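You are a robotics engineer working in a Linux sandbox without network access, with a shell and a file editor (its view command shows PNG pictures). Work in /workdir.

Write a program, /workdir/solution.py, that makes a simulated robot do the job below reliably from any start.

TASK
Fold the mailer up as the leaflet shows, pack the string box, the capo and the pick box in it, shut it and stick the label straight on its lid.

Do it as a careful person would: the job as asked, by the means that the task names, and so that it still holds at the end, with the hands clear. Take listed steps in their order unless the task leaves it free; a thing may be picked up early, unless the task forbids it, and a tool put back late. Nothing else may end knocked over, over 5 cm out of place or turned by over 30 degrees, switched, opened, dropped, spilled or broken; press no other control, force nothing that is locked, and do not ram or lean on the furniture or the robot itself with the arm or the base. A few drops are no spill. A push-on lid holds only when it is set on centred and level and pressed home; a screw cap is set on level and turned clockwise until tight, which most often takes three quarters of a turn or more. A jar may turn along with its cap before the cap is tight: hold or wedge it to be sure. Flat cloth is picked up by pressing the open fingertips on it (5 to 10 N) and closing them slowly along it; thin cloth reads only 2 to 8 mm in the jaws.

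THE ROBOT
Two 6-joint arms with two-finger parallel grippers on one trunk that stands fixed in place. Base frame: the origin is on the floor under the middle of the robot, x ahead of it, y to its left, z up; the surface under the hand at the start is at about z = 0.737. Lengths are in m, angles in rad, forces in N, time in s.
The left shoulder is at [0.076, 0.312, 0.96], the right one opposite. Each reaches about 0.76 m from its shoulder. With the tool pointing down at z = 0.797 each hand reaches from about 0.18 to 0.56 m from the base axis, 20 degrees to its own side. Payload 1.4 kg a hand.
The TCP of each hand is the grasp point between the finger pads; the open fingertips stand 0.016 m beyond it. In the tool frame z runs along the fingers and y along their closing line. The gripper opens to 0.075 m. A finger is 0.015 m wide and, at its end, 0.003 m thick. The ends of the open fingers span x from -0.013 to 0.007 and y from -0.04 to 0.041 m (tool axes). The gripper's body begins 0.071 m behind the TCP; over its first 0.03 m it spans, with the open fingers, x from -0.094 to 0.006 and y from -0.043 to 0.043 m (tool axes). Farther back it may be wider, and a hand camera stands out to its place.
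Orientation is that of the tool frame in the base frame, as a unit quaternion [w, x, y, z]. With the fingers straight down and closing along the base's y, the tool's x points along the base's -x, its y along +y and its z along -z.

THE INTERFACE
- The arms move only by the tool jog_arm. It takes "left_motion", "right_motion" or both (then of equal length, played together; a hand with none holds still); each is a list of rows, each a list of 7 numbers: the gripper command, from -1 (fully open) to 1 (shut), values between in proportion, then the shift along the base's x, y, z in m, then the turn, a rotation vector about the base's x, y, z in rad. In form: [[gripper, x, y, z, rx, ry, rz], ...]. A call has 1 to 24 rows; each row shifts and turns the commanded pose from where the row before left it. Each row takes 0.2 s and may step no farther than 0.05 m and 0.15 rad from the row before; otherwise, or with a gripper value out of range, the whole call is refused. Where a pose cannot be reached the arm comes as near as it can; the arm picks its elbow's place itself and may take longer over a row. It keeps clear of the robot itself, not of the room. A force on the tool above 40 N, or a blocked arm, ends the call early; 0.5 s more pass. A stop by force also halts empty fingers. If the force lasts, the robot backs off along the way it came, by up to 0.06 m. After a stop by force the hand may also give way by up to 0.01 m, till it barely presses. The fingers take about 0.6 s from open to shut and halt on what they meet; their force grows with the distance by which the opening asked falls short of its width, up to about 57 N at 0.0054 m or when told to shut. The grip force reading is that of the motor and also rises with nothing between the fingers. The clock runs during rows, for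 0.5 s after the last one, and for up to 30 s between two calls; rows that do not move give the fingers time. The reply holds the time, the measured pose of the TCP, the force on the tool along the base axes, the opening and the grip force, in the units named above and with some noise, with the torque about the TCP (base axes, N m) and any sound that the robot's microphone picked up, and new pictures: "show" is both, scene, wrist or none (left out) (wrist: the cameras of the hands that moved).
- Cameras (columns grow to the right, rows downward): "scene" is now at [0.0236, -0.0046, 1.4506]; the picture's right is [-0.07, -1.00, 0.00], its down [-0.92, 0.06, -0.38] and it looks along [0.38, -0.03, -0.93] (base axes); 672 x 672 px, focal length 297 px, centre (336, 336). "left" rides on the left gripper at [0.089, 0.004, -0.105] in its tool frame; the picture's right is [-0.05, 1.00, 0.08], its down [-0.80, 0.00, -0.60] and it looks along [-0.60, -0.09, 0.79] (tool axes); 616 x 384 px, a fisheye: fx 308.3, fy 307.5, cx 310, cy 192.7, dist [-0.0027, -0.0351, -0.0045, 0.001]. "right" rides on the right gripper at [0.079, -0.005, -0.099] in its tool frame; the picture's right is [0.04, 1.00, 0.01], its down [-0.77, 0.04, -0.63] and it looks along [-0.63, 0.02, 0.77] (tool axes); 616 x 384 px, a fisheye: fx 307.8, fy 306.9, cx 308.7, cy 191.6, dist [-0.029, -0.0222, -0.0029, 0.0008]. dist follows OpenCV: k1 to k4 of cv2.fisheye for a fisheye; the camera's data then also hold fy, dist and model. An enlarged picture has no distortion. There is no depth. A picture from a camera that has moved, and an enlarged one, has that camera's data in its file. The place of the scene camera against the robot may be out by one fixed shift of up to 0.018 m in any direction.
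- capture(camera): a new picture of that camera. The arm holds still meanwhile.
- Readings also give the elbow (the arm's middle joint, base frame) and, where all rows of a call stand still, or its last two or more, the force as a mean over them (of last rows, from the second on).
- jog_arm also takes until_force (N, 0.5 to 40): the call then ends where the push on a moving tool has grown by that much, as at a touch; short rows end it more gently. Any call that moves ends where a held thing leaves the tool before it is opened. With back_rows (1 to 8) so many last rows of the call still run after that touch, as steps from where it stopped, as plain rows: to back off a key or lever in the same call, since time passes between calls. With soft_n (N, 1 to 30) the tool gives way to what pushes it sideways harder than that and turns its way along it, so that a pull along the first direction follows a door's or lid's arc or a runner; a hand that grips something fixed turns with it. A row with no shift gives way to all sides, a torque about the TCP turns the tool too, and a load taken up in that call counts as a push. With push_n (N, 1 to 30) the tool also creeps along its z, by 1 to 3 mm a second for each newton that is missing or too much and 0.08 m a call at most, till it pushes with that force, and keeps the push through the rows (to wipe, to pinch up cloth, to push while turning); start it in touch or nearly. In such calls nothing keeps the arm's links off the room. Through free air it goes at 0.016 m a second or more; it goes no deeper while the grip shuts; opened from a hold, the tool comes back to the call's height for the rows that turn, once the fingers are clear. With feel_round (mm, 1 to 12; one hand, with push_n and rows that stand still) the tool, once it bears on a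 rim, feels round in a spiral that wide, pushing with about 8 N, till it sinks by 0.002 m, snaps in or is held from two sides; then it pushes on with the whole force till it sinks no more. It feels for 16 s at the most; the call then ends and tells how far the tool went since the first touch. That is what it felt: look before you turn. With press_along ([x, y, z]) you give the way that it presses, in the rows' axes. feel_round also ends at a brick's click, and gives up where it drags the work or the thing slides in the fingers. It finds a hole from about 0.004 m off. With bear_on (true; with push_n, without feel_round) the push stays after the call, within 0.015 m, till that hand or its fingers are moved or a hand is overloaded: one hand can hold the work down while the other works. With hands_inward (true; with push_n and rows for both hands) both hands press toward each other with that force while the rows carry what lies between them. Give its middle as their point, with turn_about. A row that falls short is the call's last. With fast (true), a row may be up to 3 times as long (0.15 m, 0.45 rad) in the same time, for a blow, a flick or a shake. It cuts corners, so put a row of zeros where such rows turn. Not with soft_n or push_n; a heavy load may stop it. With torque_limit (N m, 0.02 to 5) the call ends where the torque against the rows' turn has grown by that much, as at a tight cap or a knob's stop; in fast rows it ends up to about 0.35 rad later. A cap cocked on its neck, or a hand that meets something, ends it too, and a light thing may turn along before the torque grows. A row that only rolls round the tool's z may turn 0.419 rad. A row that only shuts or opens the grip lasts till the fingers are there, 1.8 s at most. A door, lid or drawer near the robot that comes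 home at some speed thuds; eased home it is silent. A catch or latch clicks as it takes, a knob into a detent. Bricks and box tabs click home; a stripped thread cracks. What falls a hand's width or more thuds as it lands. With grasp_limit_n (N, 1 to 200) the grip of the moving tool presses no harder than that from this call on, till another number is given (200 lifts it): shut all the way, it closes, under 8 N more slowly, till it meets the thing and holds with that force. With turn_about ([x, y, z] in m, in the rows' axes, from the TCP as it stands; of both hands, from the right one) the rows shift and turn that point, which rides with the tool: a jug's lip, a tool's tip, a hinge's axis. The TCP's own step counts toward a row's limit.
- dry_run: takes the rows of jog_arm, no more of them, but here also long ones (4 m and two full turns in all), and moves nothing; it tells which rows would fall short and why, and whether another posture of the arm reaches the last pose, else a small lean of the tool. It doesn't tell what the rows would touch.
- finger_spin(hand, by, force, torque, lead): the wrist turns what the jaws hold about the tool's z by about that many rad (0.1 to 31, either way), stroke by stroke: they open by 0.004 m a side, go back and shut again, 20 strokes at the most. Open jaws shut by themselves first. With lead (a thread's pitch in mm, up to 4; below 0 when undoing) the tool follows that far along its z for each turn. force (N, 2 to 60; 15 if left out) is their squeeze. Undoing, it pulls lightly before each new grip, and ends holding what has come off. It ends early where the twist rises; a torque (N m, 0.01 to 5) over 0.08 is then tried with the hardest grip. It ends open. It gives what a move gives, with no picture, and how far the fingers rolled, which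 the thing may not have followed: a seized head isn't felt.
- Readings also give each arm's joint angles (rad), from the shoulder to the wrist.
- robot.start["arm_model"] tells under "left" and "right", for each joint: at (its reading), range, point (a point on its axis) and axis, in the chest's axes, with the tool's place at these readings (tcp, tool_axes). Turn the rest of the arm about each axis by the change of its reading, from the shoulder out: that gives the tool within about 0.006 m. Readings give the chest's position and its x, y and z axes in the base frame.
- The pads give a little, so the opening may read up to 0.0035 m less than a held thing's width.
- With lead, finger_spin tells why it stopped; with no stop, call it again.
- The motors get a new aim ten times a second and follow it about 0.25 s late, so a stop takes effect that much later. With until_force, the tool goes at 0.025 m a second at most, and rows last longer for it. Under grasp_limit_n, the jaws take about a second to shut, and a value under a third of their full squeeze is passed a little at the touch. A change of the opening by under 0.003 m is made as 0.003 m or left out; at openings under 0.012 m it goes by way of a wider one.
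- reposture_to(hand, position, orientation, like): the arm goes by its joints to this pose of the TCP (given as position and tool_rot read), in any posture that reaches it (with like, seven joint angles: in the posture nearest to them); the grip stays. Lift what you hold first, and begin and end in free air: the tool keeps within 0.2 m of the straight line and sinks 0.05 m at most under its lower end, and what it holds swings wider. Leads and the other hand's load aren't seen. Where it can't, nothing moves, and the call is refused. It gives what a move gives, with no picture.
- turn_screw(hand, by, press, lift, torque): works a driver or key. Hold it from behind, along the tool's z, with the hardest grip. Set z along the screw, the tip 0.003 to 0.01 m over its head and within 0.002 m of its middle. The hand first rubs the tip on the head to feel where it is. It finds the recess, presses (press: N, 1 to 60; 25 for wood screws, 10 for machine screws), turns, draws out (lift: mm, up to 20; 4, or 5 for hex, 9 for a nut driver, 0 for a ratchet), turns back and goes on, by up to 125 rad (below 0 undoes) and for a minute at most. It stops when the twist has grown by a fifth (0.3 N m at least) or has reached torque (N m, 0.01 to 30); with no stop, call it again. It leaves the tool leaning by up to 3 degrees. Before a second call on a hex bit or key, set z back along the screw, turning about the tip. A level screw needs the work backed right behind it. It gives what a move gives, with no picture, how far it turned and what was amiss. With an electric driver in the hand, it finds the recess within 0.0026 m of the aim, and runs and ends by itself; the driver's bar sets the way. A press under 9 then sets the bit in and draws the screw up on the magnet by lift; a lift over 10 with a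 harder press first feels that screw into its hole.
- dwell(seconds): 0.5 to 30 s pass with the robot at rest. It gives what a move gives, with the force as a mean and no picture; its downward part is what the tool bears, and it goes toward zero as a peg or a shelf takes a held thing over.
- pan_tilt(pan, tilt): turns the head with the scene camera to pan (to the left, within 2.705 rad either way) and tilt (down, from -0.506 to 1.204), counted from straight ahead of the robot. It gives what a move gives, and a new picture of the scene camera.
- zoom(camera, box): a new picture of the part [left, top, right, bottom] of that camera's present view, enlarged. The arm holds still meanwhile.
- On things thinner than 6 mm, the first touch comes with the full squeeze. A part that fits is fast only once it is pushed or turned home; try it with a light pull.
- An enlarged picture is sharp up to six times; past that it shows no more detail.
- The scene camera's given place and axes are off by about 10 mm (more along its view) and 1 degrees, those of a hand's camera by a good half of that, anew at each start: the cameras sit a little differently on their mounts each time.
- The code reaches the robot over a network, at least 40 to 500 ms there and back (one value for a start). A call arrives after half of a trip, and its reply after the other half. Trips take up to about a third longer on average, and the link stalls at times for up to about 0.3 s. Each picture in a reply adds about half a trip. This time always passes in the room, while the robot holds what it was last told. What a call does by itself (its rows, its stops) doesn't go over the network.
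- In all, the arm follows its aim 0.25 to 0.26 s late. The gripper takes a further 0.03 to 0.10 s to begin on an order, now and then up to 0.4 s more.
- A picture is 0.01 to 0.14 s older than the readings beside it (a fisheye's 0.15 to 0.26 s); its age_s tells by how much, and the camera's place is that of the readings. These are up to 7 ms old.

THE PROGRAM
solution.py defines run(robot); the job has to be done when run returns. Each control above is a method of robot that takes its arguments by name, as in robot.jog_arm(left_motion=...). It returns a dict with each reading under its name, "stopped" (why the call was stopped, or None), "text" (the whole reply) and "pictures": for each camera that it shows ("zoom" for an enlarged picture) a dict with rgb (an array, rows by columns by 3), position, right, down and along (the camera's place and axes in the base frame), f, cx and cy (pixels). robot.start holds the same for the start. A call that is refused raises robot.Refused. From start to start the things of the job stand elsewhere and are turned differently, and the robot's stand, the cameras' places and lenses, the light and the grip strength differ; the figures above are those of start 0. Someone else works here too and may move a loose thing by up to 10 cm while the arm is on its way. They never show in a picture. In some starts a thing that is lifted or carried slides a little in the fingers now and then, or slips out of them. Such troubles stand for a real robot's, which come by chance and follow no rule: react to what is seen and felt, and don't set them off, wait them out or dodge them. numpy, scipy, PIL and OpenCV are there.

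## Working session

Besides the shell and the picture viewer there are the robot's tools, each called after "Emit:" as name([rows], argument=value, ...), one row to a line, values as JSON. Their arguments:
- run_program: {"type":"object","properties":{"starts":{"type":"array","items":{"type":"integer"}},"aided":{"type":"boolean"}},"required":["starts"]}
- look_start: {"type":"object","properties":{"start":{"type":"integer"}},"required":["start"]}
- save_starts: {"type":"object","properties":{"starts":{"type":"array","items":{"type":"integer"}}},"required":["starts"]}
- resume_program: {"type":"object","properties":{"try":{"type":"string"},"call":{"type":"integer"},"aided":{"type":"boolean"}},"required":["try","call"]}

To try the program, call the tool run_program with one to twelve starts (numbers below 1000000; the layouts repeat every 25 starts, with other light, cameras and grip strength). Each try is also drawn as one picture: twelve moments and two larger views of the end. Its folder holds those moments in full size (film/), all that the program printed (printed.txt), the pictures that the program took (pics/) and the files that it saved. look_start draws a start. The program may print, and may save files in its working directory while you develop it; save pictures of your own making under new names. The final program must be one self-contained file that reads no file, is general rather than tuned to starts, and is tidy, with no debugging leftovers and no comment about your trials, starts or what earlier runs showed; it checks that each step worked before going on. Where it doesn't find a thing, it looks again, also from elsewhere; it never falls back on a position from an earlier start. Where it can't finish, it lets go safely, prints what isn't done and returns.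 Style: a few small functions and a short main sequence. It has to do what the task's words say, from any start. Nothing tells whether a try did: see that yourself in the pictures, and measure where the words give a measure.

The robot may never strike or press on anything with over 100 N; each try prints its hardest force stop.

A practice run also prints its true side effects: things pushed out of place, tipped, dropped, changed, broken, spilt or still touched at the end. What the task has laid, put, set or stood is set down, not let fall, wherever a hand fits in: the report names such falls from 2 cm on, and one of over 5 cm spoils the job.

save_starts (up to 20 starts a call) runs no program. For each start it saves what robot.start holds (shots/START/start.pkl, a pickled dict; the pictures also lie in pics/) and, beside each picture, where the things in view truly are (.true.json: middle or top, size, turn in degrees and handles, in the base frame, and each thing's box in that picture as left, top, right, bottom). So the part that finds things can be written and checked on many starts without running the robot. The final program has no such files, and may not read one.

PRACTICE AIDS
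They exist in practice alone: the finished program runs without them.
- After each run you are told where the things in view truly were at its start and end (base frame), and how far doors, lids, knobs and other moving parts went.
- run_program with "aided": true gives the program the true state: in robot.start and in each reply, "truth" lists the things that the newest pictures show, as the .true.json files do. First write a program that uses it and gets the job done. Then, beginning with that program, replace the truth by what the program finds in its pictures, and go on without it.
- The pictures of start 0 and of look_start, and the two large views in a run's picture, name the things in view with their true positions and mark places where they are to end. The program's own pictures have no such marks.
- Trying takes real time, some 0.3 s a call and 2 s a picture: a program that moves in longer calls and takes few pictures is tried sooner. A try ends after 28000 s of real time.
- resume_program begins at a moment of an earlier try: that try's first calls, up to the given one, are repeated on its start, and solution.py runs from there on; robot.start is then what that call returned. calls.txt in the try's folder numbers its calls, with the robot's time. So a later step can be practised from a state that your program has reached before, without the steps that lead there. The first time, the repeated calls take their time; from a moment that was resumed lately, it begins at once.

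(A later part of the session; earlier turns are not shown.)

Emit:
run_program(starts=[54,8,67,72,66,60,61,69,71,73], aided=true)

```text
start 54: the program ran to its end; ended at 1568 s after 827 calls; force stops 3, the hardest at 40 N; side effects: none; picture: runs/120_start54/film.png
truly, at the start (base frame, m): mailer middle [0.393, -0.197, 0.746], turned -73.0 degrees; string box middle [0.425, 0.146, 0.759], turned -107.0 degrees; mailer inside top [0.397, -0.196, 0.748], turned -73.0 degrees; capo middle [0.508, 0.126, 0.76], turned -103.0 degrees; pick box middle [0.589, 0.133, 0.76], turned -28.0 degrees; label middle [0.329, -0.477, 0.82], turned -108.0 degrees; mailer front wall middle [0.308, -0.223, 0.746], turned to 0.0 degrees (shut 90.0, open 0.0); mailer right front ear middle [0.345, -0.339, 0.746], turned to -0.0 degrees (shut 90.0, open 0.0); mailer right outer wall middle [0.43, -0.317, 0.746], turned to 0.0 degrees (shut 90.0, open 0.0); mailer right wall top middle [0.439, -0.347, 0.746], turned to 0.0 degrees (shut 90.0, open 0.0); mailer back wall middle [0.478, -0.171, 0.746], turned to -0.0 degrees (shut 90.0, open 0.0); clock reset key middle [0.234, 0.614, 0.788], slid to -0.0 (shut 0.0, open 0.003); mailer right inner wall middle [0.447, -0.376, 0.746], turned to 0.0 degrees (shut 90.0, open 0.0); mailer left front ear middle [0.273, -0.105, 0.746], turned to -0.0 degrees (shut 90.0, open 0.0); black player clock key middle [0.287, 0.629, 0.79], slid to -0.0 (shut 0.0, open 0.003); white player clock key middle [0.182, 0.6, 0.79], slid to -0.0 (shut 0.0, open 0.003)
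truly, at the end (base frame, m): mailer middle [0.404, -0.131, 0.746], turned -91.0 degrees; string box middle [0.403, -0.185, 0.757], turned -1.0 degrees; mailer inside top [0.408, -0.131, 0.748], turned -91.0 degrees; capo middle [0.4, -0.129, 0.758], turned 0.0 degrees; pick box middle [0.396, -0.076, 0.758], turned -2.0 degrees; label middle [0.377, -0.493, 0.82], turned -105.0 degrees; white player clock key middle [0.182, 0.6, 0.79], slid to -0.0 (shut 0.0, open 0.003); clock reset key middle [0.234, 0.614, 0.788], slid to -0.0 (shut 0.0, open 0.003); black player clock key middle [0.287, 0.629, 0.79], slid to -0.0 (shut 0.0, open 0.003); label feeder middle [0.365, -0.489, 0.782], turned -107.0 degrees; chess clock middle [0.234, 0.614, 0.757], turned -165.0 degrees; mailer right wall top middle [0.402, -0.226, 0.802], turned to 83.0 degrees (shut 90.0, open 0.0); mailer right outer wall middle [0.402, -0.23, 0.774], turned to 89.5 degrees (shut 90.0, open 0.0); mailer right inner wall middle [0.402, -0.222, 0.775], turned to 96.2 degrees (shut 90.0, open 0.0); mailer right lid wing middle [0.402, -0.218, 0.779], turned to 88.9 degrees (shut 90.0, open 0.0); mailer front wall middle [0.342, -0.13, 0.773], turned to 89.0 degrees (shut 90.0, open 0.0)
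truly, parts that move: mailer front wall turns from 90 (shut) to 0 (open) degrees: 0 at the start, 0 to 144.9 on the way, 89 at the end; mailer right front ear turns from 90 (shut) to 0 (open) degrees: -0 at the start, -24.2 to 171.8 on the way, 89.5 at the end; mailer right outer wall turns from 90 (shut) to 0 (open) degrees: 0 at the start, -0.1 to 90.5 on the way, 89.5 at the end; mailer right wall top turns from 90 (shut) to 0 (open) degrees: 0 at the start, -0.2 to 157.3 on the way, 83 at the end; mailer back wall turns from 90 (shut) to 0 (open) degrees: -0 at the start, -0 to 149.6 on the way, 91.4 at the end; clock reset key slides from 0 (shut) to 3 (open) mm: -0 at the start, -0 to -0 on the way, -0 at the end; mailer right inner wall turns from 90 (shut) to 0 (open) degrees: 0 at the start, -5.3 to 104.9 on the way, 96.2 at the end; mailer left front ear turns from 90 (shut) to 0 (open) degrees: -0 at the start, -25.2 to 154.4 on the way, 89.5 at the end

start 8: the program ran to its end; ended at 1841 s after 829 calls; force stops 0; side effects: none; picture: runs/120_start8/film.png
truly, at the start (base frame, m): mailer middle [0.353, -0.006, 0.744], turned -115.0 degrees; string box middle [0.327, 0.289, 0.757], turned -85.0 degrees; mailer inside top [0.356, -0.008, 0.745], turned -115.0 degrees; capo middle [0.411, 0.302, 0.759], turned -81.0 degrees; pick box middle [0.491, 0.314, 0.757], turned 102.0 degrees; label middle [0.492, -0.297, 0.817], turned -86.0 degrees; mailer right outer wall middle [0.299, -0.12, 0.744], turned to 0.0 degrees (shut 90.0, open 0.0); spares tray middle [0.411, 0.302, 0.748], turned -81.0 degrees; mailer right wall top middle [0.286, -0.148, 0.744], turned to 0.0 degrees (shut 90.0, open 0.0); mailer right back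 ear middle [0.38, -0.154, 0.744], turned to 0.0 degrees (shut 90.0, open 0.0); mailer right front ear middle [0.221, -0.079, 0.744], turned to -0.0 degrees (shut 90.0, open 0.0); mailer right inner wall middle [0.273, -0.175, 0.744], turned to 0.0 degrees (shut 90.0, open 0.0); mailer back wall middle [0.433, -0.044, 0.744], turned to -0.0 degrees (shut 90.0, open 0.0); mailer left front ear middle [0.326, 0.142, 0.744], turned to -0.0 degrees (shut 90.0, open 0.0); mailer left inner wall middle [0.433, 0.163, 0.744], turned to 0.0 degrees (shut 90.0, open 0.0); mailer front wall middle [0.272, 0.032, 0.744], turned to 0.0 degrees (shut 90.0, open 0.0)
truly, at the end (base frame, m): mailer middle [0.396, 0.018, 0.744], turned -87.0 degrees; mailer inside top [0.4, 0.018, 0.745], turned -87.0 degrees; label middle [0.406, -0.001, 0.798], turned -87.0 degrees; empty can middle [0.16, -0.717, 0.96], turned -173.0 degrees; chess clock middle [0.09, 0.727, 0.755], turned 172.0 degrees; empty can middle [0.076, -0.728, 0.96], turned -173.0 degrees; white player clock key middle [0.035, 0.734, 0.789], slid to -0.0 (shut 0.0, open 0.003); spares tray middle [0.411, 0.302, 0.748], turned -81.0 degrees; label feeder middle [0.53, -0.294, 0.78], turned -86.0 degrees; mailer right wall top middle [0.4, -0.077, 0.799], turned to 81.7 degrees (shut 90.0, open 0.0); mailer right front ear middle [0.366, -0.079, 0.77], turned to 89.5 degrees (shut 90.0, open 0.0); mailer right outer wall middle [0.4, -0.08, 0.771], turned to 89.6 degrees (shut 90.0, open 0.0); mailer right inner wall middle [0.4, -0.073, 0.773], turned to 97.4 degrees (shut 90.0, open 0.0); mailer right lid wing middle [0.399, -0.069, 0.776], turned to 88.9 degrees (shut 90.0, open 0.0); mailer left wall top middle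 [0.391, 0.113, 0.799], turned to 87.2 degrees (shut 90.0, open 0.0); mailer left front ear middle [0.356, 0.111, 0.77], turned to 89.5 degrees (shut 90.0, open 0.0)
truly, parts that move: mailer right outer wall turns from 90 (shut) to 0 (open) degrees: 0 at the start, 0 to 90.5 on the way, 89.6 at the end; mailer right wall top turns from 90 (shut) to 0 (open) degrees: 0 at the start, -0.3 to 156.6 on the way, 81.7 at the end; mailer right back ear turns from 90 (shut) to 0 (open) degrees: 0 at the start, -34.4 to 169.4 on the way, 89.6 at the end; mailer right front ear turns from 90 (shut) to 0 (open) degrees: -0 at the start, -21.8 to 165 on the way, 89.5 at the end; mailer right inner wall turns from 90 (shut) to 0 (open) degrees: 0 at the start, -5.6 to 107.2 on the way, 97.4 at the end; mailer back wall turns from 90 (shut) to 0 (open) degrees: -0 at the start, -0 to 149.4 on the way, 91.2 at the end; mailer left front ear turns from 90 (shut) to 0 (open) degrees: -0 at the start, -23 to 161.6 on the way, 89.5 at the end; mailer left inner wall turns from 90 (shut) to 0 (open) degrees: 0 at the start, -5 to 109.6 on the way, 92.1 at the end

start 67: the program ran to its end; ended at 2408 s after 1130 calls; force stops 3, the hardest at 44 N; side effects: none; picture: runs/120_start67/film.png
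truly, at the start (base frame, m): mailer middle [0.357, -0.066, 0.733], turned -92.0 degrees; string box middle [0.365, 0.272, 0.746], turned -84.0 degrees; mailer inside top [0.361, -0.066, 0.735], turned -92.0 degrees; capo middle [0.452, 0.286, 0.748], turned -81.0 degrees; pick box middle [0.543, 0.309, 0.746], turned -127.0 degrees; label middle [0.452, -0.309, 0.807], turned -91.0 degrees; mailer front wall middle [0.269, -0.063, 0.733], turned to 0.0 degrees (shut 90.0, open 0.0); mailer right front ear middle [0.266, -0.185, 0.733], turned to -0.0 degrees (shut 90.0, open 0.0); mailer left front ear middle [0.273, 0.059, 0.733], turned to -0.0 degrees (shut 90.0, open 0.0); mailer right outer wall middle [0.354, -0.192, 0.733], turned to 0.0 degrees (shut 90.0, open 0.0); mailer left outer wall middle [0.361, 0.06, 0.733], turned to 0.0 degrees (shut 90.0, open 0.0); mailer back wall middle [0.446, -0.068, 0.733], turned to -0.0 degrees (shut 90.0, open 0.0); mailer right wall top middle [0.353, -0.223, 0.733], turned to 0.0 degrees (shut 90.0, open 0.0); mailer left wall top middle [0.362, 0.091, 0.733], turned to 0.0 degrees (shut 90.0, open 0.0); mailer right inner wall middle [0.352, -0.253, 0.733], turned to 0.0 degrees (shut 90.0, open 0.0); mailer left inner wall middle [0.363, 0.121, 0.733], turned to 0.0 degrees (shut 90.0, open 0.0)
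truly, at the end (base frame, m): mailer middle [0.387, -0.072, 0.733], turned -79.0 degrees; string box middle [0.408, -0.125, 0.744], turned 6.0 degrees; capo middle [0.401, -0.061, 0.746], turned 7.0 degrees; pick box middle [0.376, -0.003, 0.744], turned -171.0 degrees; label middle [0.406, -0.086, 0.82], turned -79.0 degrees; label feeder middle [0.482, -0.327, 0.769], turned -86.0 degrees; mailer right lid wing middle [0.403, -0.158, 0.805], turned to 87.8 degrees (shut 90.0, open 0.0); mailer right wall top middle [0.406, -0.165, 0.789], turned to 81.6 degrees (shut 90.0, open 0.0); spares tray middle [0.452, 0.286, 0.737], turned -81.0 degrees; mailer right outer wall middle [0.407, -0.169, 0.761], turned to 89.6 degrees (shut 90.0, open 0.0); mailer tuck flap middle [0.327, -0.084, 0.844], turned to 55.4 degrees (shut 90.0, open 0.0); mailer lid middle [0.397, -0.07, 0.821], turned to 56.1 degrees (shut 90.0, open 0.0); mailer front wall middle [0.327, -0.084, 0.761], turned to 90.6 degrees (shut 90.0, open 0.0); mailer left lid wing middle [0.368, 0.014, 0.805], turned to 87.7 degrees (shut 90.0, open 0.0); mailer left wall top middle [0.369, 0.021, 0.788], turned to 92.9 degrees (shut 90.0, open 0.0); mailer back wall middle [0.447, -0.06, 0.761], turned to 90.9 degrees (shut 90.0, open 0.0)
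truly, parts that move: mailer front wall turns from 90 (shut) to 0 (open) degrees: 0 at the start, 0 to 145.2 on the way, 90.6 at the end; mailer right front ear turns from 90 (shut) to 0 (open) degrees: -0 at the start, -25.1 to 169.2 on the way, 89.5 at the end; mailer left front ear turns from 90 (shut) to 0 (open) degrees: -0 at the start, -26 to 161.7 on the way, 89.5 at the end; mailer right outer wall turns from 90 (shut) to 0 (open) degrees: 0 at the start, 0 to 90.6 on the way, 89.6 at the end; mailer left outer wall turns from 90 (shut) to 0 (open) degrees: 0 at the start, -2.7 to 97.3 on the way, 89.5 at the end; mailer back wall turns from 90 (shut) to 0 (open) degrees: -0 at the start, -0 to 149.8 on the way, 90.9 at the end; mailer right wall top turns from 90 (shut) to 0 (open) degrees: 0 at the start, -0.2 to 156.6 on the way, 81.6 at the end; mailer left wall top turns from 90 (shut) to 0 (open) degrees: 0 at the start, 0 to 157.5 on the way, 92.9 at the end

start 72: the program ran to its end; ended at 1347 s after 687 calls; force stops 0; side effects: none; picture: runs/120_start72/film.png
truly, at the start (base frame, m): mailer middle [0.359, 0.205, 0.744], turned -62.0 degrees; string box middle [0.552, 0.567, 0.757], turned -140.0 degrees; mailer inside top [0.362, 0.207, 0.745], turned -62.0 degrees; capo middle [0.532, 0.651, 0.759], turned -78.0 degrees; pick box middle [0.506, 0.735, 0.757], turned 38.0 degrees; label middle [0.558, -0.072, 0.817], turned -78.0 degrees; mailer right front ear middle [0.339, 0.056, 0.744], turned to -0.0 degrees (shut 90.0, open 0.0); mailer front wall middle [0.281, 0.163, 0.744], turned to 0.0 degrees (shut 90.0, open 0.0); mailer right outer wall middle [0.418, 0.094, 0.744], turned to 0.0 degrees (shut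 90.0, open 0.0); mailer right wall top middle [0.433, 0.067, 0.744], turned to 0.0 degrees (shut 90.0, open 0.0); mailer right inner wall middle [0.447, 0.04, 0.744], turned to 0.0 degrees (shut 90.0, open 0.0); black player clock key middle [0.067, 0.853, 0.787], slid to -0.0 (shut 0.0, open 0.003); clock reset key middle [0.015, 0.865, 0.784], slid to -0.0 (shut 0.0, open 0.003); mailer right back ear middle [0.494, 0.139, 0.744], turned to 0.0 degrees (shut 90.0, open 0.0); mailer left front ear middle [0.224, 0.271, 0.744], turned to -0.0 degrees (shut 90.0, open 0.0); chess clock middle [0.015, 0.865, 0.754], turned 167.0 degrees
truly, at the end (base frame, m): mailer middle [0.376, -0.058, 0.744], turned -87.0 degrees; string box middle [0.374, -0.111, 0.755], turned -178.0 degrees; mailer inside top [0.38, -0.058, 0.745], turned -87.0 degrees; capo middle [0.379, -0.058, 0.757], turned -178.0 degrees; pick box middle [0.379, -0.011, 0.755], turned 5.0 degrees; label middle [0.559, -0.072, 0.817], turned -78.0 degrees; empty can middle [0.285, -0.524, 0.961], turned -165.0 degrees; empty can middle [0.202, -0.546, 0.961], turned -165.0 degrees; mailer right lid wing middle [0.421, -0.145, 0.86], turned to 85.5 degrees (shut 90.0, open 0.0); mailer right wall top middle [0.381, -0.153, 0.799], turned to 83.3 degrees (shut 90.0, open 0.0); mailer right outer wall middle [0.381, -0.157, 0.772], turned to 89.5 degrees (shut 90.0, open 0.0); mailer right inner wall middle [0.381, -0.149, 0.773], turned to 95.9 degrees (shut 90.0, open 0.0); mailer tuck flap middle [0.418, -0.056, 0.935], turned to 44.3 degrees (shut 90.0, open 0.0); mailer lid middle [0.436, -0.055, 0.859], turned to 1.3 degrees (shut 90.0, open 0.0); mailer front wall middle [0.315, -0.061, 0.771],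 turned to 89.9 degrees (shut 90.0, open 0.0); mailer back wall middle [0.438, -0.055, 0.772], turned to 89.9 degrees (shut 90.0, open 0.0)
truly, parts that move: mailer right front ear turns from 90 (shut) to 0 (open) degrees: -0 at the start, -14.1 to 170.4 on the way, 89.5 at the end; mailer front wall turns from 90 (shut) to 0 (open) degrees: 0 at the start, 0 to 141.4 on the way, 89.9 at the end; mailer right outer wall turns from 90 (shut) to 0 (open) degrees: 0 at the start, 0 to 90.5 on the way, 89.5 at the end; mailer right wall top turns from 90 (shut) to 0 (open) degrees: 0 at the start, -0.2 to 157.4 on the way, 83.3 at the end; mailer right inner wall turns from 90 (shut) to 0 (open) degrees: 0 at the start, -5.4 to 103.8 on the way, 95.9 at the end; black player clock key slides from 0 (shut) to 3 (open) mm: -0 at the start, -0 to -0 on the way, -0 at the end; clock reset key slides from 0 (shut) to 3 (open) mm: -0 at the start, -0 to -0 on the way, -0 at the end; mailer right back ear turns from 90 (shut) to 0 (open) degrees: 0 at the start, -49.2 to 163.5 on the way, 89.5 at the end

start 66: the program ran to its end; ended at 1682 s after 854 calls; force stops 0; side effects: none; picture: runs/120_start66/film.png
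truly, at the start (base frame, m): mailer middle [0.458, -0.009, 0.751], turned -65.0 degrees; string box middle [0.412, 0.392, 0.766], turned -88.0 degrees; mailer inside top [0.461, -0.007, 0.753], turned -65.0 degrees; capo middle [0.495, 0.399, 0.766], turned -85.0 degrees; pick box middle [0.56, 0.431, 0.765], turned -104.0 degrees; label middle [0.554, -0.277, 0.825], turned -81.0 degrees; empty can middle [0.221, -0.644, 0.967], turned -173.0 degrees; black player clock key middle [0.187, 0.74, 0.793], slid to -0.0 (shut 0.0, open 0.003); clock reset key middle [0.136, 0.75, 0.79], slid to -0.0 (shut 0.0, open 0.003); chess clock middle [0.136, 0.75, 0.761], turned 168.0 degrees; white player clock key middle [0.085, 0.761, 0.793], slid to -0.0 (shut 0.0, open 0.003); mailer right front ear middle [0.429, -0.156, 0.751], turned to -0.0 degrees (shut 90.0, open 0.0); label feeder middle [0.591, -0.271, 0.787], turned -81.0 degrees; spares tray middle [0.495, 0.399, 0.755], turned -85.0 degrees; mailer right inner wall middle [0.536, -0.179, 0.751], turned to 0.0 degrees (shut 90.0, open 0.0); mailer right wall top middle [0.523, -0.151, 0.751], turned to 0.0 degrees (shut 90.0, open 0.0)
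truly, at the end (base frame, m): mailer middle [0.416, 0.03, 0.751], turned -92.0 degrees; mailer inside top [0.42, 0.03, 0.753], turned -92.0 degrees; label middle [0.416, 0.013, 0.806], turned -92.0 degrees; empty can middle [0.221, -0.644, 0.967], turned -173.0 degrees; empty can middle [0.136, -0.654, 0.967], turned -173.0 degrees; spares tray middle [0.495, 0.399, 0.755], turned -85.0 degrees; label feeder middle [0.591, -0.271, 0.787], turned -81.0 degrees; mailer right wall top middle [0.413, -0.065, 0.807], turned to 85.4 degrees (shut 90.0, open 0.0); mailer right front ear middle [0.378, -0.064, 0.778], turned to 89.5 degrees (shut 90.0, open 0.0); mailer right outer wall middle [0.413, -0.069, 0.779], turned to 89.5 degrees (shut 90.0, open 0.0); mailer left front ear middle [0.384, 0.126, 0.778], turned to 89.5 degrees (shut 90.0, open 0.0); mailer right inner wall middle [0.413, -0.062, 0.78], turned to 93.9 degrees (shut 90.0, open 0.0); mailer right lid wing middle [0.412, -0.057, 0.784], turned to 88.9 degrees (shut 90.0, open 0.0); mailer left wall top middle [0.418, 0.125, 0.806], turned to 91.1 degrees (shut 90.0, open 0.0)
truly, parts that move: black player clock key slides from 0 (shut) to 3 (open) mm: -0 at the start, -0 to -0 on the way, -0 at the end; clock reset key slides from 0 (shut) to 3 (open) mm: -0 at the start, -0 to -0 on the way, -0 at the end; white player clock key slides from 0 (shut) to 3 (open) mm: -0 at the start, -0 to -0 on the way, -0 at the end; mailer right front ear turns from 90 (shut) to 0 (open) degrees: -0 at the start, -29.4 to 168.9 on the way, 89.5 at the end; mailer right inner wall turns from 90 (shut) to 0 (open) degrees: 0 at the start, -5.4 to 97.1 on the way, 93.9 at the end; mailer right wall top turns from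 90 (shut) to 0 (open) degrees: 0 at the start, -0.2 to 157.5 on the way, 85.4 at the end; mailer left inner wall turns from 90 (shut) to 0 (open) degrees: 0 at the start, -5.3 to 111.3 on the way, 89 at the end; mailer left wall top turns from 90 (shut) to 0 (open) degrees: 0 at the start, 0 to 157.4 on the way, 91.1 at the end

start 60: the program ran to its end; ended at 1616 s after 892 calls; force stops 1, the hardest at 40 N; side effects: none; picture: runs/120_start60/film.png
truly, at the start (base frame, m): mailer middle [0.411, -0.073, 0.749], turned -59.0 degrees; string box middle [0.472, 0.297, 0.762], turned -101.0 degrees; mailer inside top [0.414, -0.071, 0.75], turned -59.0 degrees; capo middle [0.55, 0.286, 0.763], turned -98.0 degrees; pick box middle [0.623, 0.269, 0.763], turned 81.0 degrees; label middle [0.434, -0.404, 0.822], turned -96.0 degrees; black player clock key middle [0.281, 0.679, 0.795], slid to -0.0 (shut 0.0, open 0.003); clock reset key middle [0.227, 0.694, 0.792], slid to -0.0 (shut 0.0, open 0.003); white player clock key middle [0.172, 0.709, 0.795], slid to -0.0 (shut 0.0, open 0.003); label feeder middle [0.472, -0.408, 0.785], turned -96.0 degrees; chess clock middle [0.227, 0.694, 0.761], turned 165.0 degrees; empty can middle [0.028, -0.668, 0.967], turned 172.0 degrees; mailer right front ear middle [0.399, -0.223, 0.749], turned to -0.0 degrees (shut 90.0, open 0.0); sandwich press switch middle [0.492, -0.783, 0.935], turned to -7.0 degrees (shut -7.0, open 7.0); mailer right inner wall middle [0.508, -0.234, 0.749], turned to 0.0 degrees (shut 90.0, open 0.0); mailer right wall top middle [0.492, -0.208, 0.749], turned to 0.0 degrees (shut 90.0, open 0.0)
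truly, at the end (base frame, m): mailer middle [0.459, -0.054, 0.749], turned -91.0 degrees; string box middle [0.472, 0.297, 0.762], turned -101.0 degrees; mailer inside top [0.463, -0.054, 0.75], turned -91.0 degrees; capo middle [0.55, 0.286, 0.763], turned -98.0 degrees; pick box middle [0.623, 0.269, 0.763], turned 81.0 degrees; label middle [0.434, -0.404, 0.822], turned -96.0 degrees; empty can middle [0.028, -0.668, 0.967], turned 172.0 degrees; black player clock key middle [0.281, 0.679, 0.795], slid to -0.0 (shut 0.0, open 0.003); chess clock middle [0.227, 0.694, 0.761], turned 165.0 degrees; empty can middle [-0.056, -0.656, 0.967], turned 172.0 degrees; label feeder middle [0.472, -0.408, 0.785], turned -96.0 degrees; sandwich press switch middle [0.492, -0.783, 0.935], turned to -7.0 degrees (shut -7.0, open 7.0); mailer right wall top middle [0.457, -0.187, 0.796], turned to 33.5 degrees (shut 90.0, open 0.0); mailer right inner wall middle [0.457, -0.163, 0.811], turned to 69.2 degrees (shut 90.0, open 0.0); mailer right front ear middle [0.424, -0.149, 0.774], turned to 89.3 degrees (shut 90.0, open 0.0); mailer right outer wall middle [0.457, -0.17, 0.771], turned to 51.9 degrees (shut 90.0, open 0.0)
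truly, parts that move: black player clock key slides from 0 (shut) to 3 (open) mm: -0 at the start, -0 to -0 on the way, -0 at the end; clock reset key slides from 0 (shut) to 3 (open) mm: -0 at the start, -0 to -0 on the way, -0 at the end; white player clock key slides from 0 (shut) to 3 (open) mm: -0 at the start, -0 to -0 on the way, -0 at the end; mailer right front ear turns from 90 (shut) to 0 (open) degrees: -0 at the start, -27.9 to 165.7 on the way, 89.3 at the end; sandwich press switch turns from -7 (shut) to 7 (open) degrees: -7 at the start, -7 to -7 on the way, -7 at the end; mailer right inner wall turns from 90 (shut) to 0 (open) degrees: 0 at the start, 0 to 154.5 on the way, 69.2 at the end; mailer right wall top turns from 90 (shut) to 0 (open) degrees: 0 at the start, -0.3 to 60 on the way, 33.5 at the end; mailer front wall turns from 90 (shut) to 0 (open) degrees: 0 at the start, 0 to 146.7 on the way, 91.3 at the end

start 61: the program ran to its end; ended at 1578 s after 759 calls; force stops 0; side effects: none; picture: runs/120_start61/film.png
truly, at the start (base frame, m): mailer middle [0.376, -0.082, 0.739], turned -84.0 degrees; string box middle [0.448, 0.267, 0.752], turned -105.0 degrees; mailer inside top [0.38, -0.082, 0.74], turned -84.0 degrees; capo middle [0.529, 0.25, 0.753], turned -102.0 degrees; pick box middle [0.616, 0.244, 0.752], turned 71.0 degrees; label middle [0.391, -0.411, 0.812], turned -102.0 degrees; mailer front wall middle [0.288, -0.091, 0.739], turned to 0.0 degrees (shut 90.0, open 0.0); mailer right front ear middle [0.301, -0.212, 0.739], turned to -0.0 degrees (shut 90.0, open 0.0); black player clock key middle [0.286, 0.661, 0.779], slid to -0.0 (shut 0.0, open 0.003); mailer left front ear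 middle [0.276, 0.031, 0.739], turned to -0.0 degrees (shut 90.0, open 0.0); mailer right outer wall middle [0.389, -0.207, 0.739], turned to 0.0 degrees (shut 90.0, open 0.0); mailer left outer wall middle [0.363, 0.043, 0.739], turned to 0.0 degrees (shut 90.0, open 0.0); mailer back wall middle [0.465, -0.073, 0.739], turned to -0.0 degrees (shut 90.0, open 0.0); mailer right wall top middle [0.392, -0.238, 0.739], turned to 0.0 degrees (shut 90.0, open 0.0); mailer left wall top middle [0.36, 0.074, 0.739], turned to 0.0 degrees (shut 90.0, open 0.0); clock reset key middle [0.259, 0.704, 0.776], slid to -0.0 (shut 0.0, open 0.003)
truly, at the end (base frame, m): mailer middle [0.367, 0.055, 0.739], turned -97.0 degrees; string box middle [0.354, 0.002, 0.75], turned 173.0 degrees; mailer inside top [0.371, 0.055, 0.74], turned -97.0 degrees; capo middle [0.36, 0.055, 0.751], turned -9.0 degrees; pick box middle [0.379, 0.108, 0.75], turned -9.0 degrees; label middle [0.39, -0.412, 0.812], turned -102.0 degrees; black player clock key middle [0.286, 0.661, 0.779], slid to -0.0 (shut 0.0, open 0.003); clock reset key middle [0.259, 0.704, 0.776], slid to -0.0 (shut 0.0, open 0.003); label feeder middle [0.427, -0.419, 0.775], turned -102.0 degrees; chess clock middle [0.259, 0.704, 0.748], turned 121.0 degrees; white player clock key middle [0.233, 0.748, 0.779], slid to -0.0 (shut 0.0, open 0.003); empty can middle [-0.143, -0.654, 0.959], turned 168.0 degrees; mailer left lid wing middle [0.385, 0.142, 0.829], turned to 85.7 degrees (shut 90.0, open 0.0); mailer left wall top middle [0.379, 0.15, 0.793], turned to 93.3 degrees (shut 90.0, open 0.0); mailer left outer wall middle [0.379, 0.153, 0.766], turned to 89.5 degrees (shut 90.0, open 0.0); mailer left inner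 wall middle [0.379, 0.146, 0.766], turned to 87.0 degrees (shut 90.0, open 0.0)
truly, parts that move: mailer front wall turns from 90 (shut) to 0 (open) degrees: 0 at the start, 0 to 146.4 on the way, 89.8 at the end; mailer right front ear turns from 90 (shut) to 0 (open) degrees: -0 at the start, -27.9 to 169 on the way, 89.5 at the end; black player clock key slides from 0 (shut) to 3 (open) mm: -0 at the start, -0 to -0 on the way, -0 at the end; mailer left front ear turns from 90 (shut) to 0 (open) degrees: -0 at the start, -27.9 to 168.5 on the way, 89.5 at the end; mailer right outer wall turns from 90 (shut) to 0 (open) degrees: 0 at the start, 0 to 90.5 on the way, 89.5 at the end; mailer left outer wall turns from 90 (shut) to 0 (open) degrees: 0 at the start, -4.1 to 91.1 on the way, 89.5 at the end; mailer back wall turns from 90 (shut) to 0 (open) degrees: -0 at the start, -0 to 146.8 on the way, 90.2 at the end; mailer right wall top turns from 90 (shut) to 0 (open) degrees: 0 at the start, -0.3 to 157.2 on the way, 82 at the end

start 69: the program ran to its end; ended at 1455 s after 828 calls; force stops 1, the hardest at 40 N; side effects: none; picture: runs/120_start69/film.png
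truly, at the start (base frame, m): mailer middle [0.423, 0.12, 0.751], turned -76.0 degrees; string box middle [0.355, 0.494, 0.765], turned -85.0 degrees; mailer inside top [0.427, 0.121, 0.753], turned -76.0 degrees; capo middle [0.437, 0.506, 0.765], turned -81.0 degrees; pick box middle [0.504, 0.537, 0.764], turned -59.0 degrees; label middle [0.516, -0.172, 0.825], turned -78.0 degrees; mailer front wall middle [0.337, 0.099, 0.751], turned to 0.0 degrees (shut 90.0, open 0.0); mailer right front ear middle [0.367, -0.02, 0.751], turned to -0.0 degrees (shut 90.0, open 0.0); mailer left front ear middle [0.309, 0.218, 0.751], turned to -0.0 degrees (shut 90.0, open 0.0); mailer right outer wall middle [0.453, -0.003, 0.751], turned to 0.0 degrees (shut 90.0, open 0.0); mailer right wall top middle [0.46, -0.033, 0.751], turned to 0.0 degrees (shut 90.0, open 0.0); mailer right inner wall middle [0.467, -0.062, 0.751], turned to 0.0 degrees (shut 90.0, open 0.0); mailer left outer wall middle [0.393, 0.242, 0.751], turned to 0.0 degrees (shut 90.0, open 0.0); mailer left wall top middle [0.386, 0.272, 0.751], turned to 0.0 degrees (shut 90.0, open 0.0); mailer back wall middle [0.509, 0.141, 0.751], turned to -0.0 degrees (shut 90.0, open 0.0); mailer right back ear middle [0.537, 0.022, 0.751], turned to 0.0 degrees (shut 90.0, open 0.0)
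truly, at the end (base frame, m): mailer middle [0.432, 0.145, 0.751], turned -94.0 degrees; string box middle [0.355, 0.494, 0.765], turned -85.0 degrees; mailer inside top [0.436, 0.145, 0.753], turned -94.0 degrees; capo middle [0.437, 0.506, 0.765], turned -81.0 degrees; pick box middle [0.504, 0.537, 0.764], turned -59.0 degrees; label middle [0.516, -0.172, 0.825], turned -78.0 degrees; empty can middle [0.21, -0.562, 0.971], turned -171.0 degrees; empty can middle [0.127, -0.576, 0.971], turned -171.0 degrees; spares tray middle [0.437, 0.506, 0.755], turned -81.0 degrees; mailer left front ear middle [0.405, 0.242, 0.777], turned to 89.5 degrees (shut 90.0, open 0.0); label feeder middle [0.553, -0.164, 0.787], turned -78.0 degrees; mailer left wall top middle [0.439, 0.24, 0.806], turned to 92.5 degrees (shut 90.0, open 0.0); mailer left outer wall middle [0.44, 0.243, 0.779], turned to 89.6 degrees (shut 90.0, open 0.0); mailer left inner wall middle [0.439, 0.236, 0.779], turned to 87.9 degrees (shut 90.0, open 0.0); mailer right inner wall middle [0.42, -0.024, 0.793], turned to 50.6 degrees (shut 90.0, open 0.0); mailer left lid wing middle [0.501, 0.247, 0.868], turned to 0.2 degrees (shut 90.0, open 0.0)
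truly, parts that move: mailer front wall turns from 90 (shut) to 0 (open) degrees: 0 at the start, 0 to 141.5 on the way, 90.1 at the end; mailer right front ear turns from 90 (shut) to 0 (open) degrees: -0 at the start, -14.4 to 168.3 on the way, 93.7 at the end; mailer left front ear turns from 90 (shut) to 0 (open) degrees: -0 at the start, -17.2 to 167.6 on the way, 89.5 at the end; mailer right outer wall turns from 90 (shut) to 0 (open) degrees: 0 at the start, 0 to 90.6 on the way, 16.2 at the end; mailer right wall top turns from 90 (shut) to 0 (open) degrees: 0 at the start, -8.6 to 60 on the way, -1.2 at the end; mailer right inner wall turns from 90 (shut) to 0 (open) degrees: 0 at the start, -2.4 to 146.2 on the way, 50.6 at the end; mailer left outer wall turns from 90 (shut) to 0 (open) degrees: 0 at the start, -1.7 to 91 on the way, 89.6 at the end; mailer left wall top turns from 90 (shut) to 0 (open) degrees: 0 at the start, 0 to 157.6 on the way, 92.5 at the end

start 71: the program ran to its end; ended at 1490 s after 815 calls; force stops 0; side effects: capo was let fall 3 cm into its place; picture: runs/120_start71/film.png
truly, at the start (base frame, m): mailer middle [0.44, 0.008, 0.739], turned -47.0 degrees; string box middle [0.489, 0.391, 0.753], turned -101.0 degrees; mailer inside top [0.443, 0.011, 0.74], turned -47.0 degrees; capo middle [0.568, 0.38, 0.753], turned -98.0 degrees; pick box middle [0.64, 0.364, 0.753], turned -59.0 degrees; label middle [0.48, -0.263, 0.812], turned -100.0 degrees; label feeder middle [0.518, -0.27, 0.775], turned -100.0 degrees; black player clock key middle [0.288, 0.745, 0.782], slid to -0.0 (shut 0.0, open 0.003); clock reset key middle [0.237, 0.761, 0.779], slid to -0.0 (shut 0.0, open 0.003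); white player clock key middle [0.186, 0.777, 0.782], slid to -0.0 (shut 0.0, open 0.003); chess clock middle [0.237, 0.761, 0.749], turned 163.0 degrees; mailer right front ear middle [0.459, -0.141, 0.739], turned to -0.0 degrees (shut 90.0, open 0.0); sandwich press switch middle [0.537, -0.707, 0.925], turned to -7.0 degrees (shut -7.0, open 7.0); mailer front wall middle [0.375, -0.052, 0.739], turned to 0.0 degrees (shut 90.0, open 0.0); mailer right inner wall middle [0.567, -0.129, 0.739], turned to 0.0 degrees (shut 90.0, open 0.0); mailer right wall top middle [0.546, -0.107, 0.739], turned to 0.0 degrees (shut 90.0, open 0.0)
truly, at the end (base frame, m): mailer middle [0.519, 0.017, 0.739], turned -98.0 degrees; string box middle [0.527, -0.039, 0.751], turned 172.0 degrees; mailer inside top [0.523, 0.017, 0.74], turned -98.0 degrees; capo middle [0.543, 0.006, 0.751], turned 172.0 degrees; pick box middle [0.638, 0.367, 0.753], turned -59.0 degrees; label middle [0.48, -0.263, 0.812], turned -100.0 degrees; empty can middle [0.07, -0.607, 0.957], turned 174.0 degrees; label feeder middle [0.518, -0.27, 0.775], turned -100.0 degrees; empty can middle [-0.014, -0.597, 0.957], turned 174.0 degrees; black player clock key middle [0.288, 0.745, 0.782], slid to -0.0 (shut 0.0, open 0.003); chess clock middle [0.237, 0.761, 0.749], turned 163.0 degrees; spares tray middle [0.568, 0.38, 0.743], turned -98.0 degrees; mailer right lid wing middle [0.523, -0.091, 0.838], turned to -8.1 degrees (shut 90.0, open 0.0); mailer right wall top middle [0.506, -0.077, 0.794], turned to 94.8 degrees (shut 90.0, open 0.0); mailer right outer wall middle [0.506, -0.08, 0.767], turned to 89.5 degrees (shut 90.0, open 0.0); mailer right inner wall middle [0.507, -0.073, 0.766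], turned to 84.4 degrees (shut 90.0, open 0.0)
truly, parts that move: black player clock key slides from 0 (shut) to 3 (open) mm: -0 at the start, -0 to -0 on the way, -0 at the end; clock reset key slides from 0 (shut) to 3 (open) mm: -0 at the start, -0 to -0 on the way, -0 at the end; white player clock key slides from 0 (shut) to 3 (open) mm: -0 at the start, -0 to -0 on the way, -0 at the end; mailer right front ear turns from 90 (shut) to 0 (open) degrees: -0 at the start, -28.4 to 168.8 on the way, 89.6 at the end; sandwich press switch turns from -7 (shut) to 7 (open) degrees: -7 at the start, -7 to -7 on the way, -7 at the end; mailer front wall turns from 90 (shut) to 0 (open) degrees: 0 at the start, 0 to 146.9 on the way, 91.4 at the end; mailer right inner wall turns from 90 (shut) to 0 (open) degrees: 0 at the start, -4.1 to 106.8 on the way, 84.4 at the end; mailer right wall top turns from 90 (shut) to 0 (open) degrees: 0 at the start, -0.3 to 157 on the way, 94.8 at the end

start 73: the program ran to its end; ended at 1804 s after 882 calls; force stops 0; side effects: none; picture: runs/120_start73/film.png
truly, at the start (base frame, m): mailer middle [0.414, -0.147, 0.738], turned -119.0 degrees; string box middle [0.437, 0.191, 0.75], turned -104.0 degrees; mailer inside top [0.417, -0.149, 0.739], turned -119.0 degrees; capo middle [0.519, 0.175, 0.752], turned -101.0 degrees; pick box middle [0.593, 0.142, 0.751], turned 8.0 degrees; label middle [0.387, -0.447, 0.811], turned -103.0 degrees; black player clock key middle [0.269, 0.617, 0.782], slid to -0.0 (shut 0.0, open 0.003); mailer front wall middle [0.336, -0.104, 0.738], turned to 0.0 degrees (shut 90.0, open 0.0); mailer right outer wall middle [0.353, -0.257, 0.738], turned to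 0.0 degrees (shut 90.0, open 0.0); mailer right front ear middle [0.278, -0.211, 0.738], turned to -0.0 degrees (shut 90.0, open 0.0); mailer right wall top middle [0.338, -0.284, 0.738], turned to 0.0 degrees (shut 90.0, open 0.0); clock reset key middle [0.215, 0.628, 0.78], slid to -0.0 (shut 0.0, open 0.003); mailer back wall middle [0.492, -0.19, 0.738], turned to -0.0 degrees (shut 90.0, open 0.0); mailer right inner wall middle [0.323, -0.311, 0.738], turned to 0.0 degrees (shut 90.0, open 0.0); mailer right back ear middle [0.431, -0.296, 0.738], turned to 0.0 degrees (shut 90.0, open 0.0); chess clock middle [0.215, 0.628, 0.749], turned 168.0 degrees
truly, at the end (base frame, m): mailer middle [0.466, -0.067, 0.738], turned -80.0 degrees; string box middle [0.478, -0.119, 0.748], turned 9.0 degrees; mailer inside top [0.47, -0.066, 0.739], turned -80.0 degrees; capo middle [0.466, -0.066, 0.751], turned 11.0 degrees; pick box middle [0.438, -0.016, 0.749], turned 11.0 degrees; label middle [0.475, -0.083, 0.792], turned -80.0 degrees; black player clock key middle [0.269, 0.617, 0.782], slid to -0.0 (shut 0.0, open 0.003); clock reset key middle [0.215, 0.628, 0.78], slid to -0.0 (shut 0.0, open 0.003); chess clock middle [0.215, 0.628, 0.749], turned 168.0 degrees; label feeder middle [0.424, -0.455, 0.774], turned -103.0 degrees; empty can middle [-0.046, -0.75, 0.955], turned 169.0 degrees; empty can middle [-0.129, -0.734, 0.955], turned 169.0 degrees
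truly, parts that move: black player clock key slides from 0 (shut) to 3 (open) mm: -0 at the start, -0 to -0 on the way, -0 at the end; mailer front wall turns from 90 (shut) to 0 (open) degrees: 0 at the start, 0 to 143.6 on the way, 89.2 at the end; mailer right outer wall turns from 90 (shut) to 0 (open) degrees: 0 at the start, 0 to 90.5 on the way, 89.5 at the end; mailer right front ear turns from 90 (shut) to 0 (open) degrees: -0 at the start, -20.6 to 164.4 on the way, 89.5 at the end; mailer right wall top turns from 90 (shut) to 0 (open) degrees: 0 at the start, -0.2 to 157.3 on the way, 82.5 at the end; clock reset key slides from 0 (shut) to 3 (open) mm: -0 at the start, -0 to -0 on the way, -0 at the end; mailer back wall turns from 90 (shut) to 0 (open) degrees: -0 at the start, -0 to 145.8 on the way, 91.2 at the end; mailer right inner wall turns from 90 (shut) to 0 (open) degrees: 0 at the start, -5.2 to 107.2 on the way, 96.7 at the end
```

```bash
cd /workdir; rm -rf old/src_120; cp -r src old/src_120; python3 dev/sum.py 120 | cut -c1-700; cat src/k_lid.py
```

```text
== 120_start8 ok t=1840 real 2763 cpu 262 MB 278 | moves 16 | squaring mailer up×5 packing×3
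    359 squaring mailer up: it is not seen where it was; 365 squaring mailer up: it is not seen where it was; 754 slip
== 120_start54 FAILED sticking the label on: Trouble('sticking the label on does not work') t=1567 re | moves 12 | back×4 packing×3 left wing×2 sticking label on×4
    106 back : an arm was stopped on its way; 655 left wing: it is not seen where it was; 759 slip; 775 wingR=89~67; 785 sticking label on: it is not in fingers; 795 STOP; 795 sticking label on: an arm was stopped on its way; 807 STOP
== 120_start60 FAILED folding the right side wall: Trouble('folding the right side wall does not work | moves 2 | right side×9
    372 STOP; 400 slip; 413 innerR=53~-5,topR=4~66; 476 innerR=69~95,topR=34~8; 501 right side : inner does not go in over ears; 506 fearR=92~75,innerR=69~94,topR=34~9; 565 innerR=69~95,topR=34~9; 629 innerR=69~96,topR=34~8; 694 innerR=69~96,topR=34~6
== 120_start61 FAILED shutting the lid: Trouble('shutting the lid does not work') t=1578 real 2451 cp | moves 7 | left side×3 right side×3 packing×3 left wing×2 shutting lid×7
    370 left side : an arm was stopped on its way; 407 cost57; 439 right side : fingers close on nothing; 593 left wing: it is not seen where it was; 661 slip; 670 wingL=86~63; 676 shutting lid: an arm was stopped on its way; 683 wingL=86~63; 689 shutting lid: an arm was stopped on its way; 712 wingL=86~64
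== 120_start66 ok t=1681 real 2587 cpu 157 MB 252 | moves 5 | back×4 squaring mailer up×3 packing×4 shutting lid×5 sticking label on×2
    552 slip; 558 packing: fingers are empty; 691 slip; 813 sticking label on: it is not seen where it was
== 120_start67 FAILED sticking the label on: Trouble('the label is not to be seen') t=2404 real 3668  | moves 30 | squaring mailer up×3 front×5 left side×4 right side×3 packing×3 sticking label on×10
    272 front : an arm was stopped on its way; 286 front : an arm was stopped on its way; 638 left side : inner does not go in over ears; 664 left side : inner does not go in over ears; 690 STOP; 694 left side : an arm was stopped on its way; 742 STOP; 742 right side : an arm was stopped on its way; 929 shutting lid: it is not seen where it was; 979 sticking label on: it is not seen where it was; 988 sticking label on: it is not seen where it was; 1019 lid=36~90,tuck=60~90; 1028 lid=36~90,tuck=60~90; 1080 tuck=49~90; 1105 tuck=55~90
== 120_start69 FAILED folding the right side wall: Trouble('folding the right side wall does not work | moves 3 | right side×9
    402 innerL=100~-0,topL=80~27; 787 innerR=31~-0; 800 slip; 813 innerR=49~0; 821 STOP; 821 right side : an arm was stopped on its way; 828 innerR=51~5
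== 120_start71 FAILED packing the string box, the capo and the pick box: Trouble('the mailer is not t | moves 9 | front×3 squaring mailer up×2 left front ear in×2 right side×5 packing×6
    352 left front ear in: it is not seen where it was; 562 right side : inner does not go in over ears; 596 right side : inner does not go in over ears; 645 innerR=55~94,topR=50~7; 722 packing: it is not seen where it was; 754 packing: it is not seen where it was; 815 err [-70   4  16]
== 120_start72 FAILED shutting the lid: Trouble('the mailer is not to be made out') t=1328 real 2150  | moves 10 | squaring mailer up×2 packing×3
    687 err [-6 -2 -1]
== 120_start73 ok t=1804 real 2736 cpu 227 MB 276 | moves 10 | squaring mailer up×2 back×4 right side×3 packing×5
    148 back : fingers close on nothing; 529 right side : fingers close on nothing; 603 slip; 608 packing: fingers are empty; 624 packing: a finger comes down on something; 810 slip
# ---------------------------------------------------------------- the lid

LID = ["lid", "tuck", "wingL", "wingR"]


def backstop(rig, hand):
    """The plan by which a hand stands its shut fingers on the table right behind the back wall."""
    s, options = SIDE[hand], []
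    for u, tilt, away, far in product((38, 48), (44, 52), (0.02, 0.15), ((0.08, 0.035, 0), (0.045, 0.025, 0.05), (0, 0.02, 0.07))):
        hold = pressing(rig.at(s * u, 74, 1), tilted(rig, (s, away), tilt, (0, -1)), 10)
        near = [hold[0].moved(rig.world.box()[0] @ (A(far) * [s, 1, 1])), hold[0].moved(rig.way(s, 0.4) * 0.01)]
        options.append(((u - 38) / 10 + 5 * away + 30 * far[2], Way(near=near, hold=hold[1:])))
    return options, rig.world.card(["back"])


def wing_options(rig, hand, wanted):
    """Ways to take a wing of the standing lid by its faces from above and bend it in."""
    name, s = "wing" + END[hand], SIDE[hand]
    wing, start = crease(rig, name, 198), rig.world.angle(name)
    for lean, peak in product((50, 58, 65), (wanted, wanted - 8)):
        def held(angle, gap=0.0):
            return Pose(wing.at(29, angle), wing.tool(angle, -s * lean, s), gap)
        yield (lean - 50) / 4 + (wanted - peak) / 2, Way(
            pinch=[held(start, 0.04).back(0.05), held(start, 0.04), held(start)], bend=[held(angle) for angle in np.linspace(start, peak, 8)[1:]],
            leave=[held(90), held(90, 0.03), held(90, 0.03).back(0.06)])


def tuck_options(rig, hand, wanted):
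    """Ways to take the tuck flap by its faces and bend it forward."""
    s, a, b = SIDE[hand], rig.world.angle("lid"), rig.world.angle("tuck")
    for u, lean, camera, peak in product((0, s * 25), (0, 15, 30, 42), (1, -1), wanted - A([0, 9, 18])):
        lid = crease(rig, "lid", u)

        def held(angle, bend, radius=27, gap=0.0):
            return Pose(lid.next(119.5, angle).at(radius, angle + bend), lid.tool(angle + bend, s * lean, camera), gap)
        yield (lean / 30) ** 2 + (wanted - peak) / 4 + abs(u) / 50, Way(
            pinch=[held(a, b, 75, 0.05), held(a, b, gap=0.05), held(a, b)],
            bend=[held(*angles) for angles in np.linspace((a, b), (-6, peak), 6)[1:]],
            leave=[held(0, 0.58 * peak, radius, gap) for radius, gap in ((27, 0), (27, 0.04), (75, 0.04))])


def fold_flap(rig, hand, name, options, peak, least):
    """Bend a wing or the tuck flap until it stays at the least angle."""
    world = rig.world
    world.locked.pop(name, None)

    def step(tries):
        way = set_to(rig, FOR_LID, hand, lambda: ((options(rig, hand, peak + 6 * tries), world.card(LID)), backstop(rig, OTHER[hand])))
        pinch(rig, hand, way.pinch, 0.02)
        rig.move({hand: way.bend}, step=0.015, wait=22)
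        rig.move({hand: way.leave}, step=0.02)
        world.expect(**{name: least + 5})

    def is_bent(tries):
        look(rig, {"lid": range(-10, 21, 2), name: range(0, 111, 4)})
        return world.angle(name) > least - 3 * tries
    persist(rig, f"folding the lid's {'tuck flap' if name == 'tuck' else hand + ' wing'}", step, is_bent)


def nearer_hand(rig):
    return LEFT if rig.at(0, 0)[1] > -0.02 else RIGHT


def crease_options(rig, hand):
    """Ways to push the bent tuck flap on under the lid with one finger, till both fingers have the fold between them."""
    s, a, b = SIDE[hand], rig.world.angle("lid"), rig.world.angle("tuck")
    lid = crease(rig, "lid", -s * 40)
    for lean, camera in product((0, 12, 24, 34), (1, -1)):
        push = [Pose(lid.next(119.5, angle).at(36, angle + bend, -CARD / 2) - gap / 2 * lid.along(tool + 90),
                     lid.tool(tool, s * lean, camera), gap, force * rig.way(0, 1, -1.5))
                for angle, bend, tool, gap, force in np.linspace((a, b, 10, 0.055, 0), (41, 120, 22, 0.042, 3.5), 5)]
        yield (lean / 20) ** 2, Way(near=[push[0].moved(-far * lid.along(min(a + b, 75) + 110)) for far in (0.06, 0.007)], push=push,
                                    leave=[push[-1].eased(gap=0.06), push[-1].back(0.08, gap=OPEN)])


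def crease_tuck(rig, gap):
    """Squeeze the tuck flap against the lid; the narrower the gap, the farther it stays bent."""
    world, hand = rig.world, nearer_hand(rig)
    way = set_to(rig, FOR_LID, hand, lambda: ((crease_options(rig, hand), world.card(LID)), backstop(rig, OTHER[hand])))
    rig.move({hand: way.near})
    rig.settle(hand)
    rig.track(hand, way.push, 0.016)
    rig.move({hand: [rig.goal[hand].moved(gap=gap)]}, wait=22, grasp_limit_n=200)
    rig.trim[hand] *= 0
    rig.push(hand, way.leave, step=0.015)
    world.expect(lid=20, tuck=95)


def shut_options(rig, hand):
    """Ways to take the lid by its front fold, steer the tuck flap in behind the front wall and press the lid home with one finger."""
    lid, start = crease(rig, "lid", 0), rig.world.angle("lid")
    for lean, camera, tilt in product((0, 12, 24, 34), (1, -1), (39, 32)):
        def fork(angle, tool, gap):
            return Pose(lid.at(90, angle, -CARD / 2) + gap / 2 * lid.along(tool + 90), lid.tool(tool, SIDE[hand] * lean, camera), gap)
        seat, home = fork(start, max(start - 38, -8), 0.042), fork(91, 0, 0.06)
        yield (lean / 20) ** 2 + (39 - tilt) / 2, Way(
            near=[seat.back(0.08), seat.back(0.015)], lower=[seat, fork(56, 22, 0.04)], insert=[fork(56, 22, 0.029), fork(77, tilt, 0.029)],
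            home=[fork(78, 18, 0.036), fork(81, 0, 0.06), home], leave=[home.moved(UP * 0.07)])


def lead_lid_down(rig):
    world, hand = rig.world, nearer_hand(rig)
    way = make_room(rig, lambda: {hand: (list(shut_options(rig, hand)), world.card(LID + ["front"]))}, FOR_LID)[hand]
    rig.travel({hand: way[0]})
    check_mailer(rig)
    rig.move({hand: way.near}, grasp_limit_n=200)
    rig.settle(hand)
    rig.track(hand, way.lower)
    rig.move({hand: way.insert[:1]}, wait=3)
    rig.track(hand, way.insert + way.home)
    rig.move({hand: [way.home[-1].moved(force=-5 * UP)]}, step=0.012, wait=15)
    rig.trim[hand] *= 0
    rig.move({hand: way.leave}, step=0.02)
    world.expect(lid=89)


def shut_lid(rig):
    world = rig.world
    for hand in (RIGHT, LEFT):
        fold_flap(rig, hand, "wing" + END[hand], wing_options, 154, 79)
    fold_flap(rig, nearer_hand(rig), "tuck", tuck_options, 105, 38)

    def step(tries):
        if world.angle("tuck") < 70 or tries == 3:
            crease_tuck(rig, 0.018 * (tries < 3))
        else:
            lead_lid_down(rig)

    def is_shut(_):
        look(rig, {"lid": range(0, 93, 3), "tuck": range(40, 111, 7)})
        return world.angle("lid") > 84
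    persist(rig, "shutting the lid", step, is_shut, 7)
    world.fix(back=90, lid=90, tuck=90, wingL=90, wingR=90)
```

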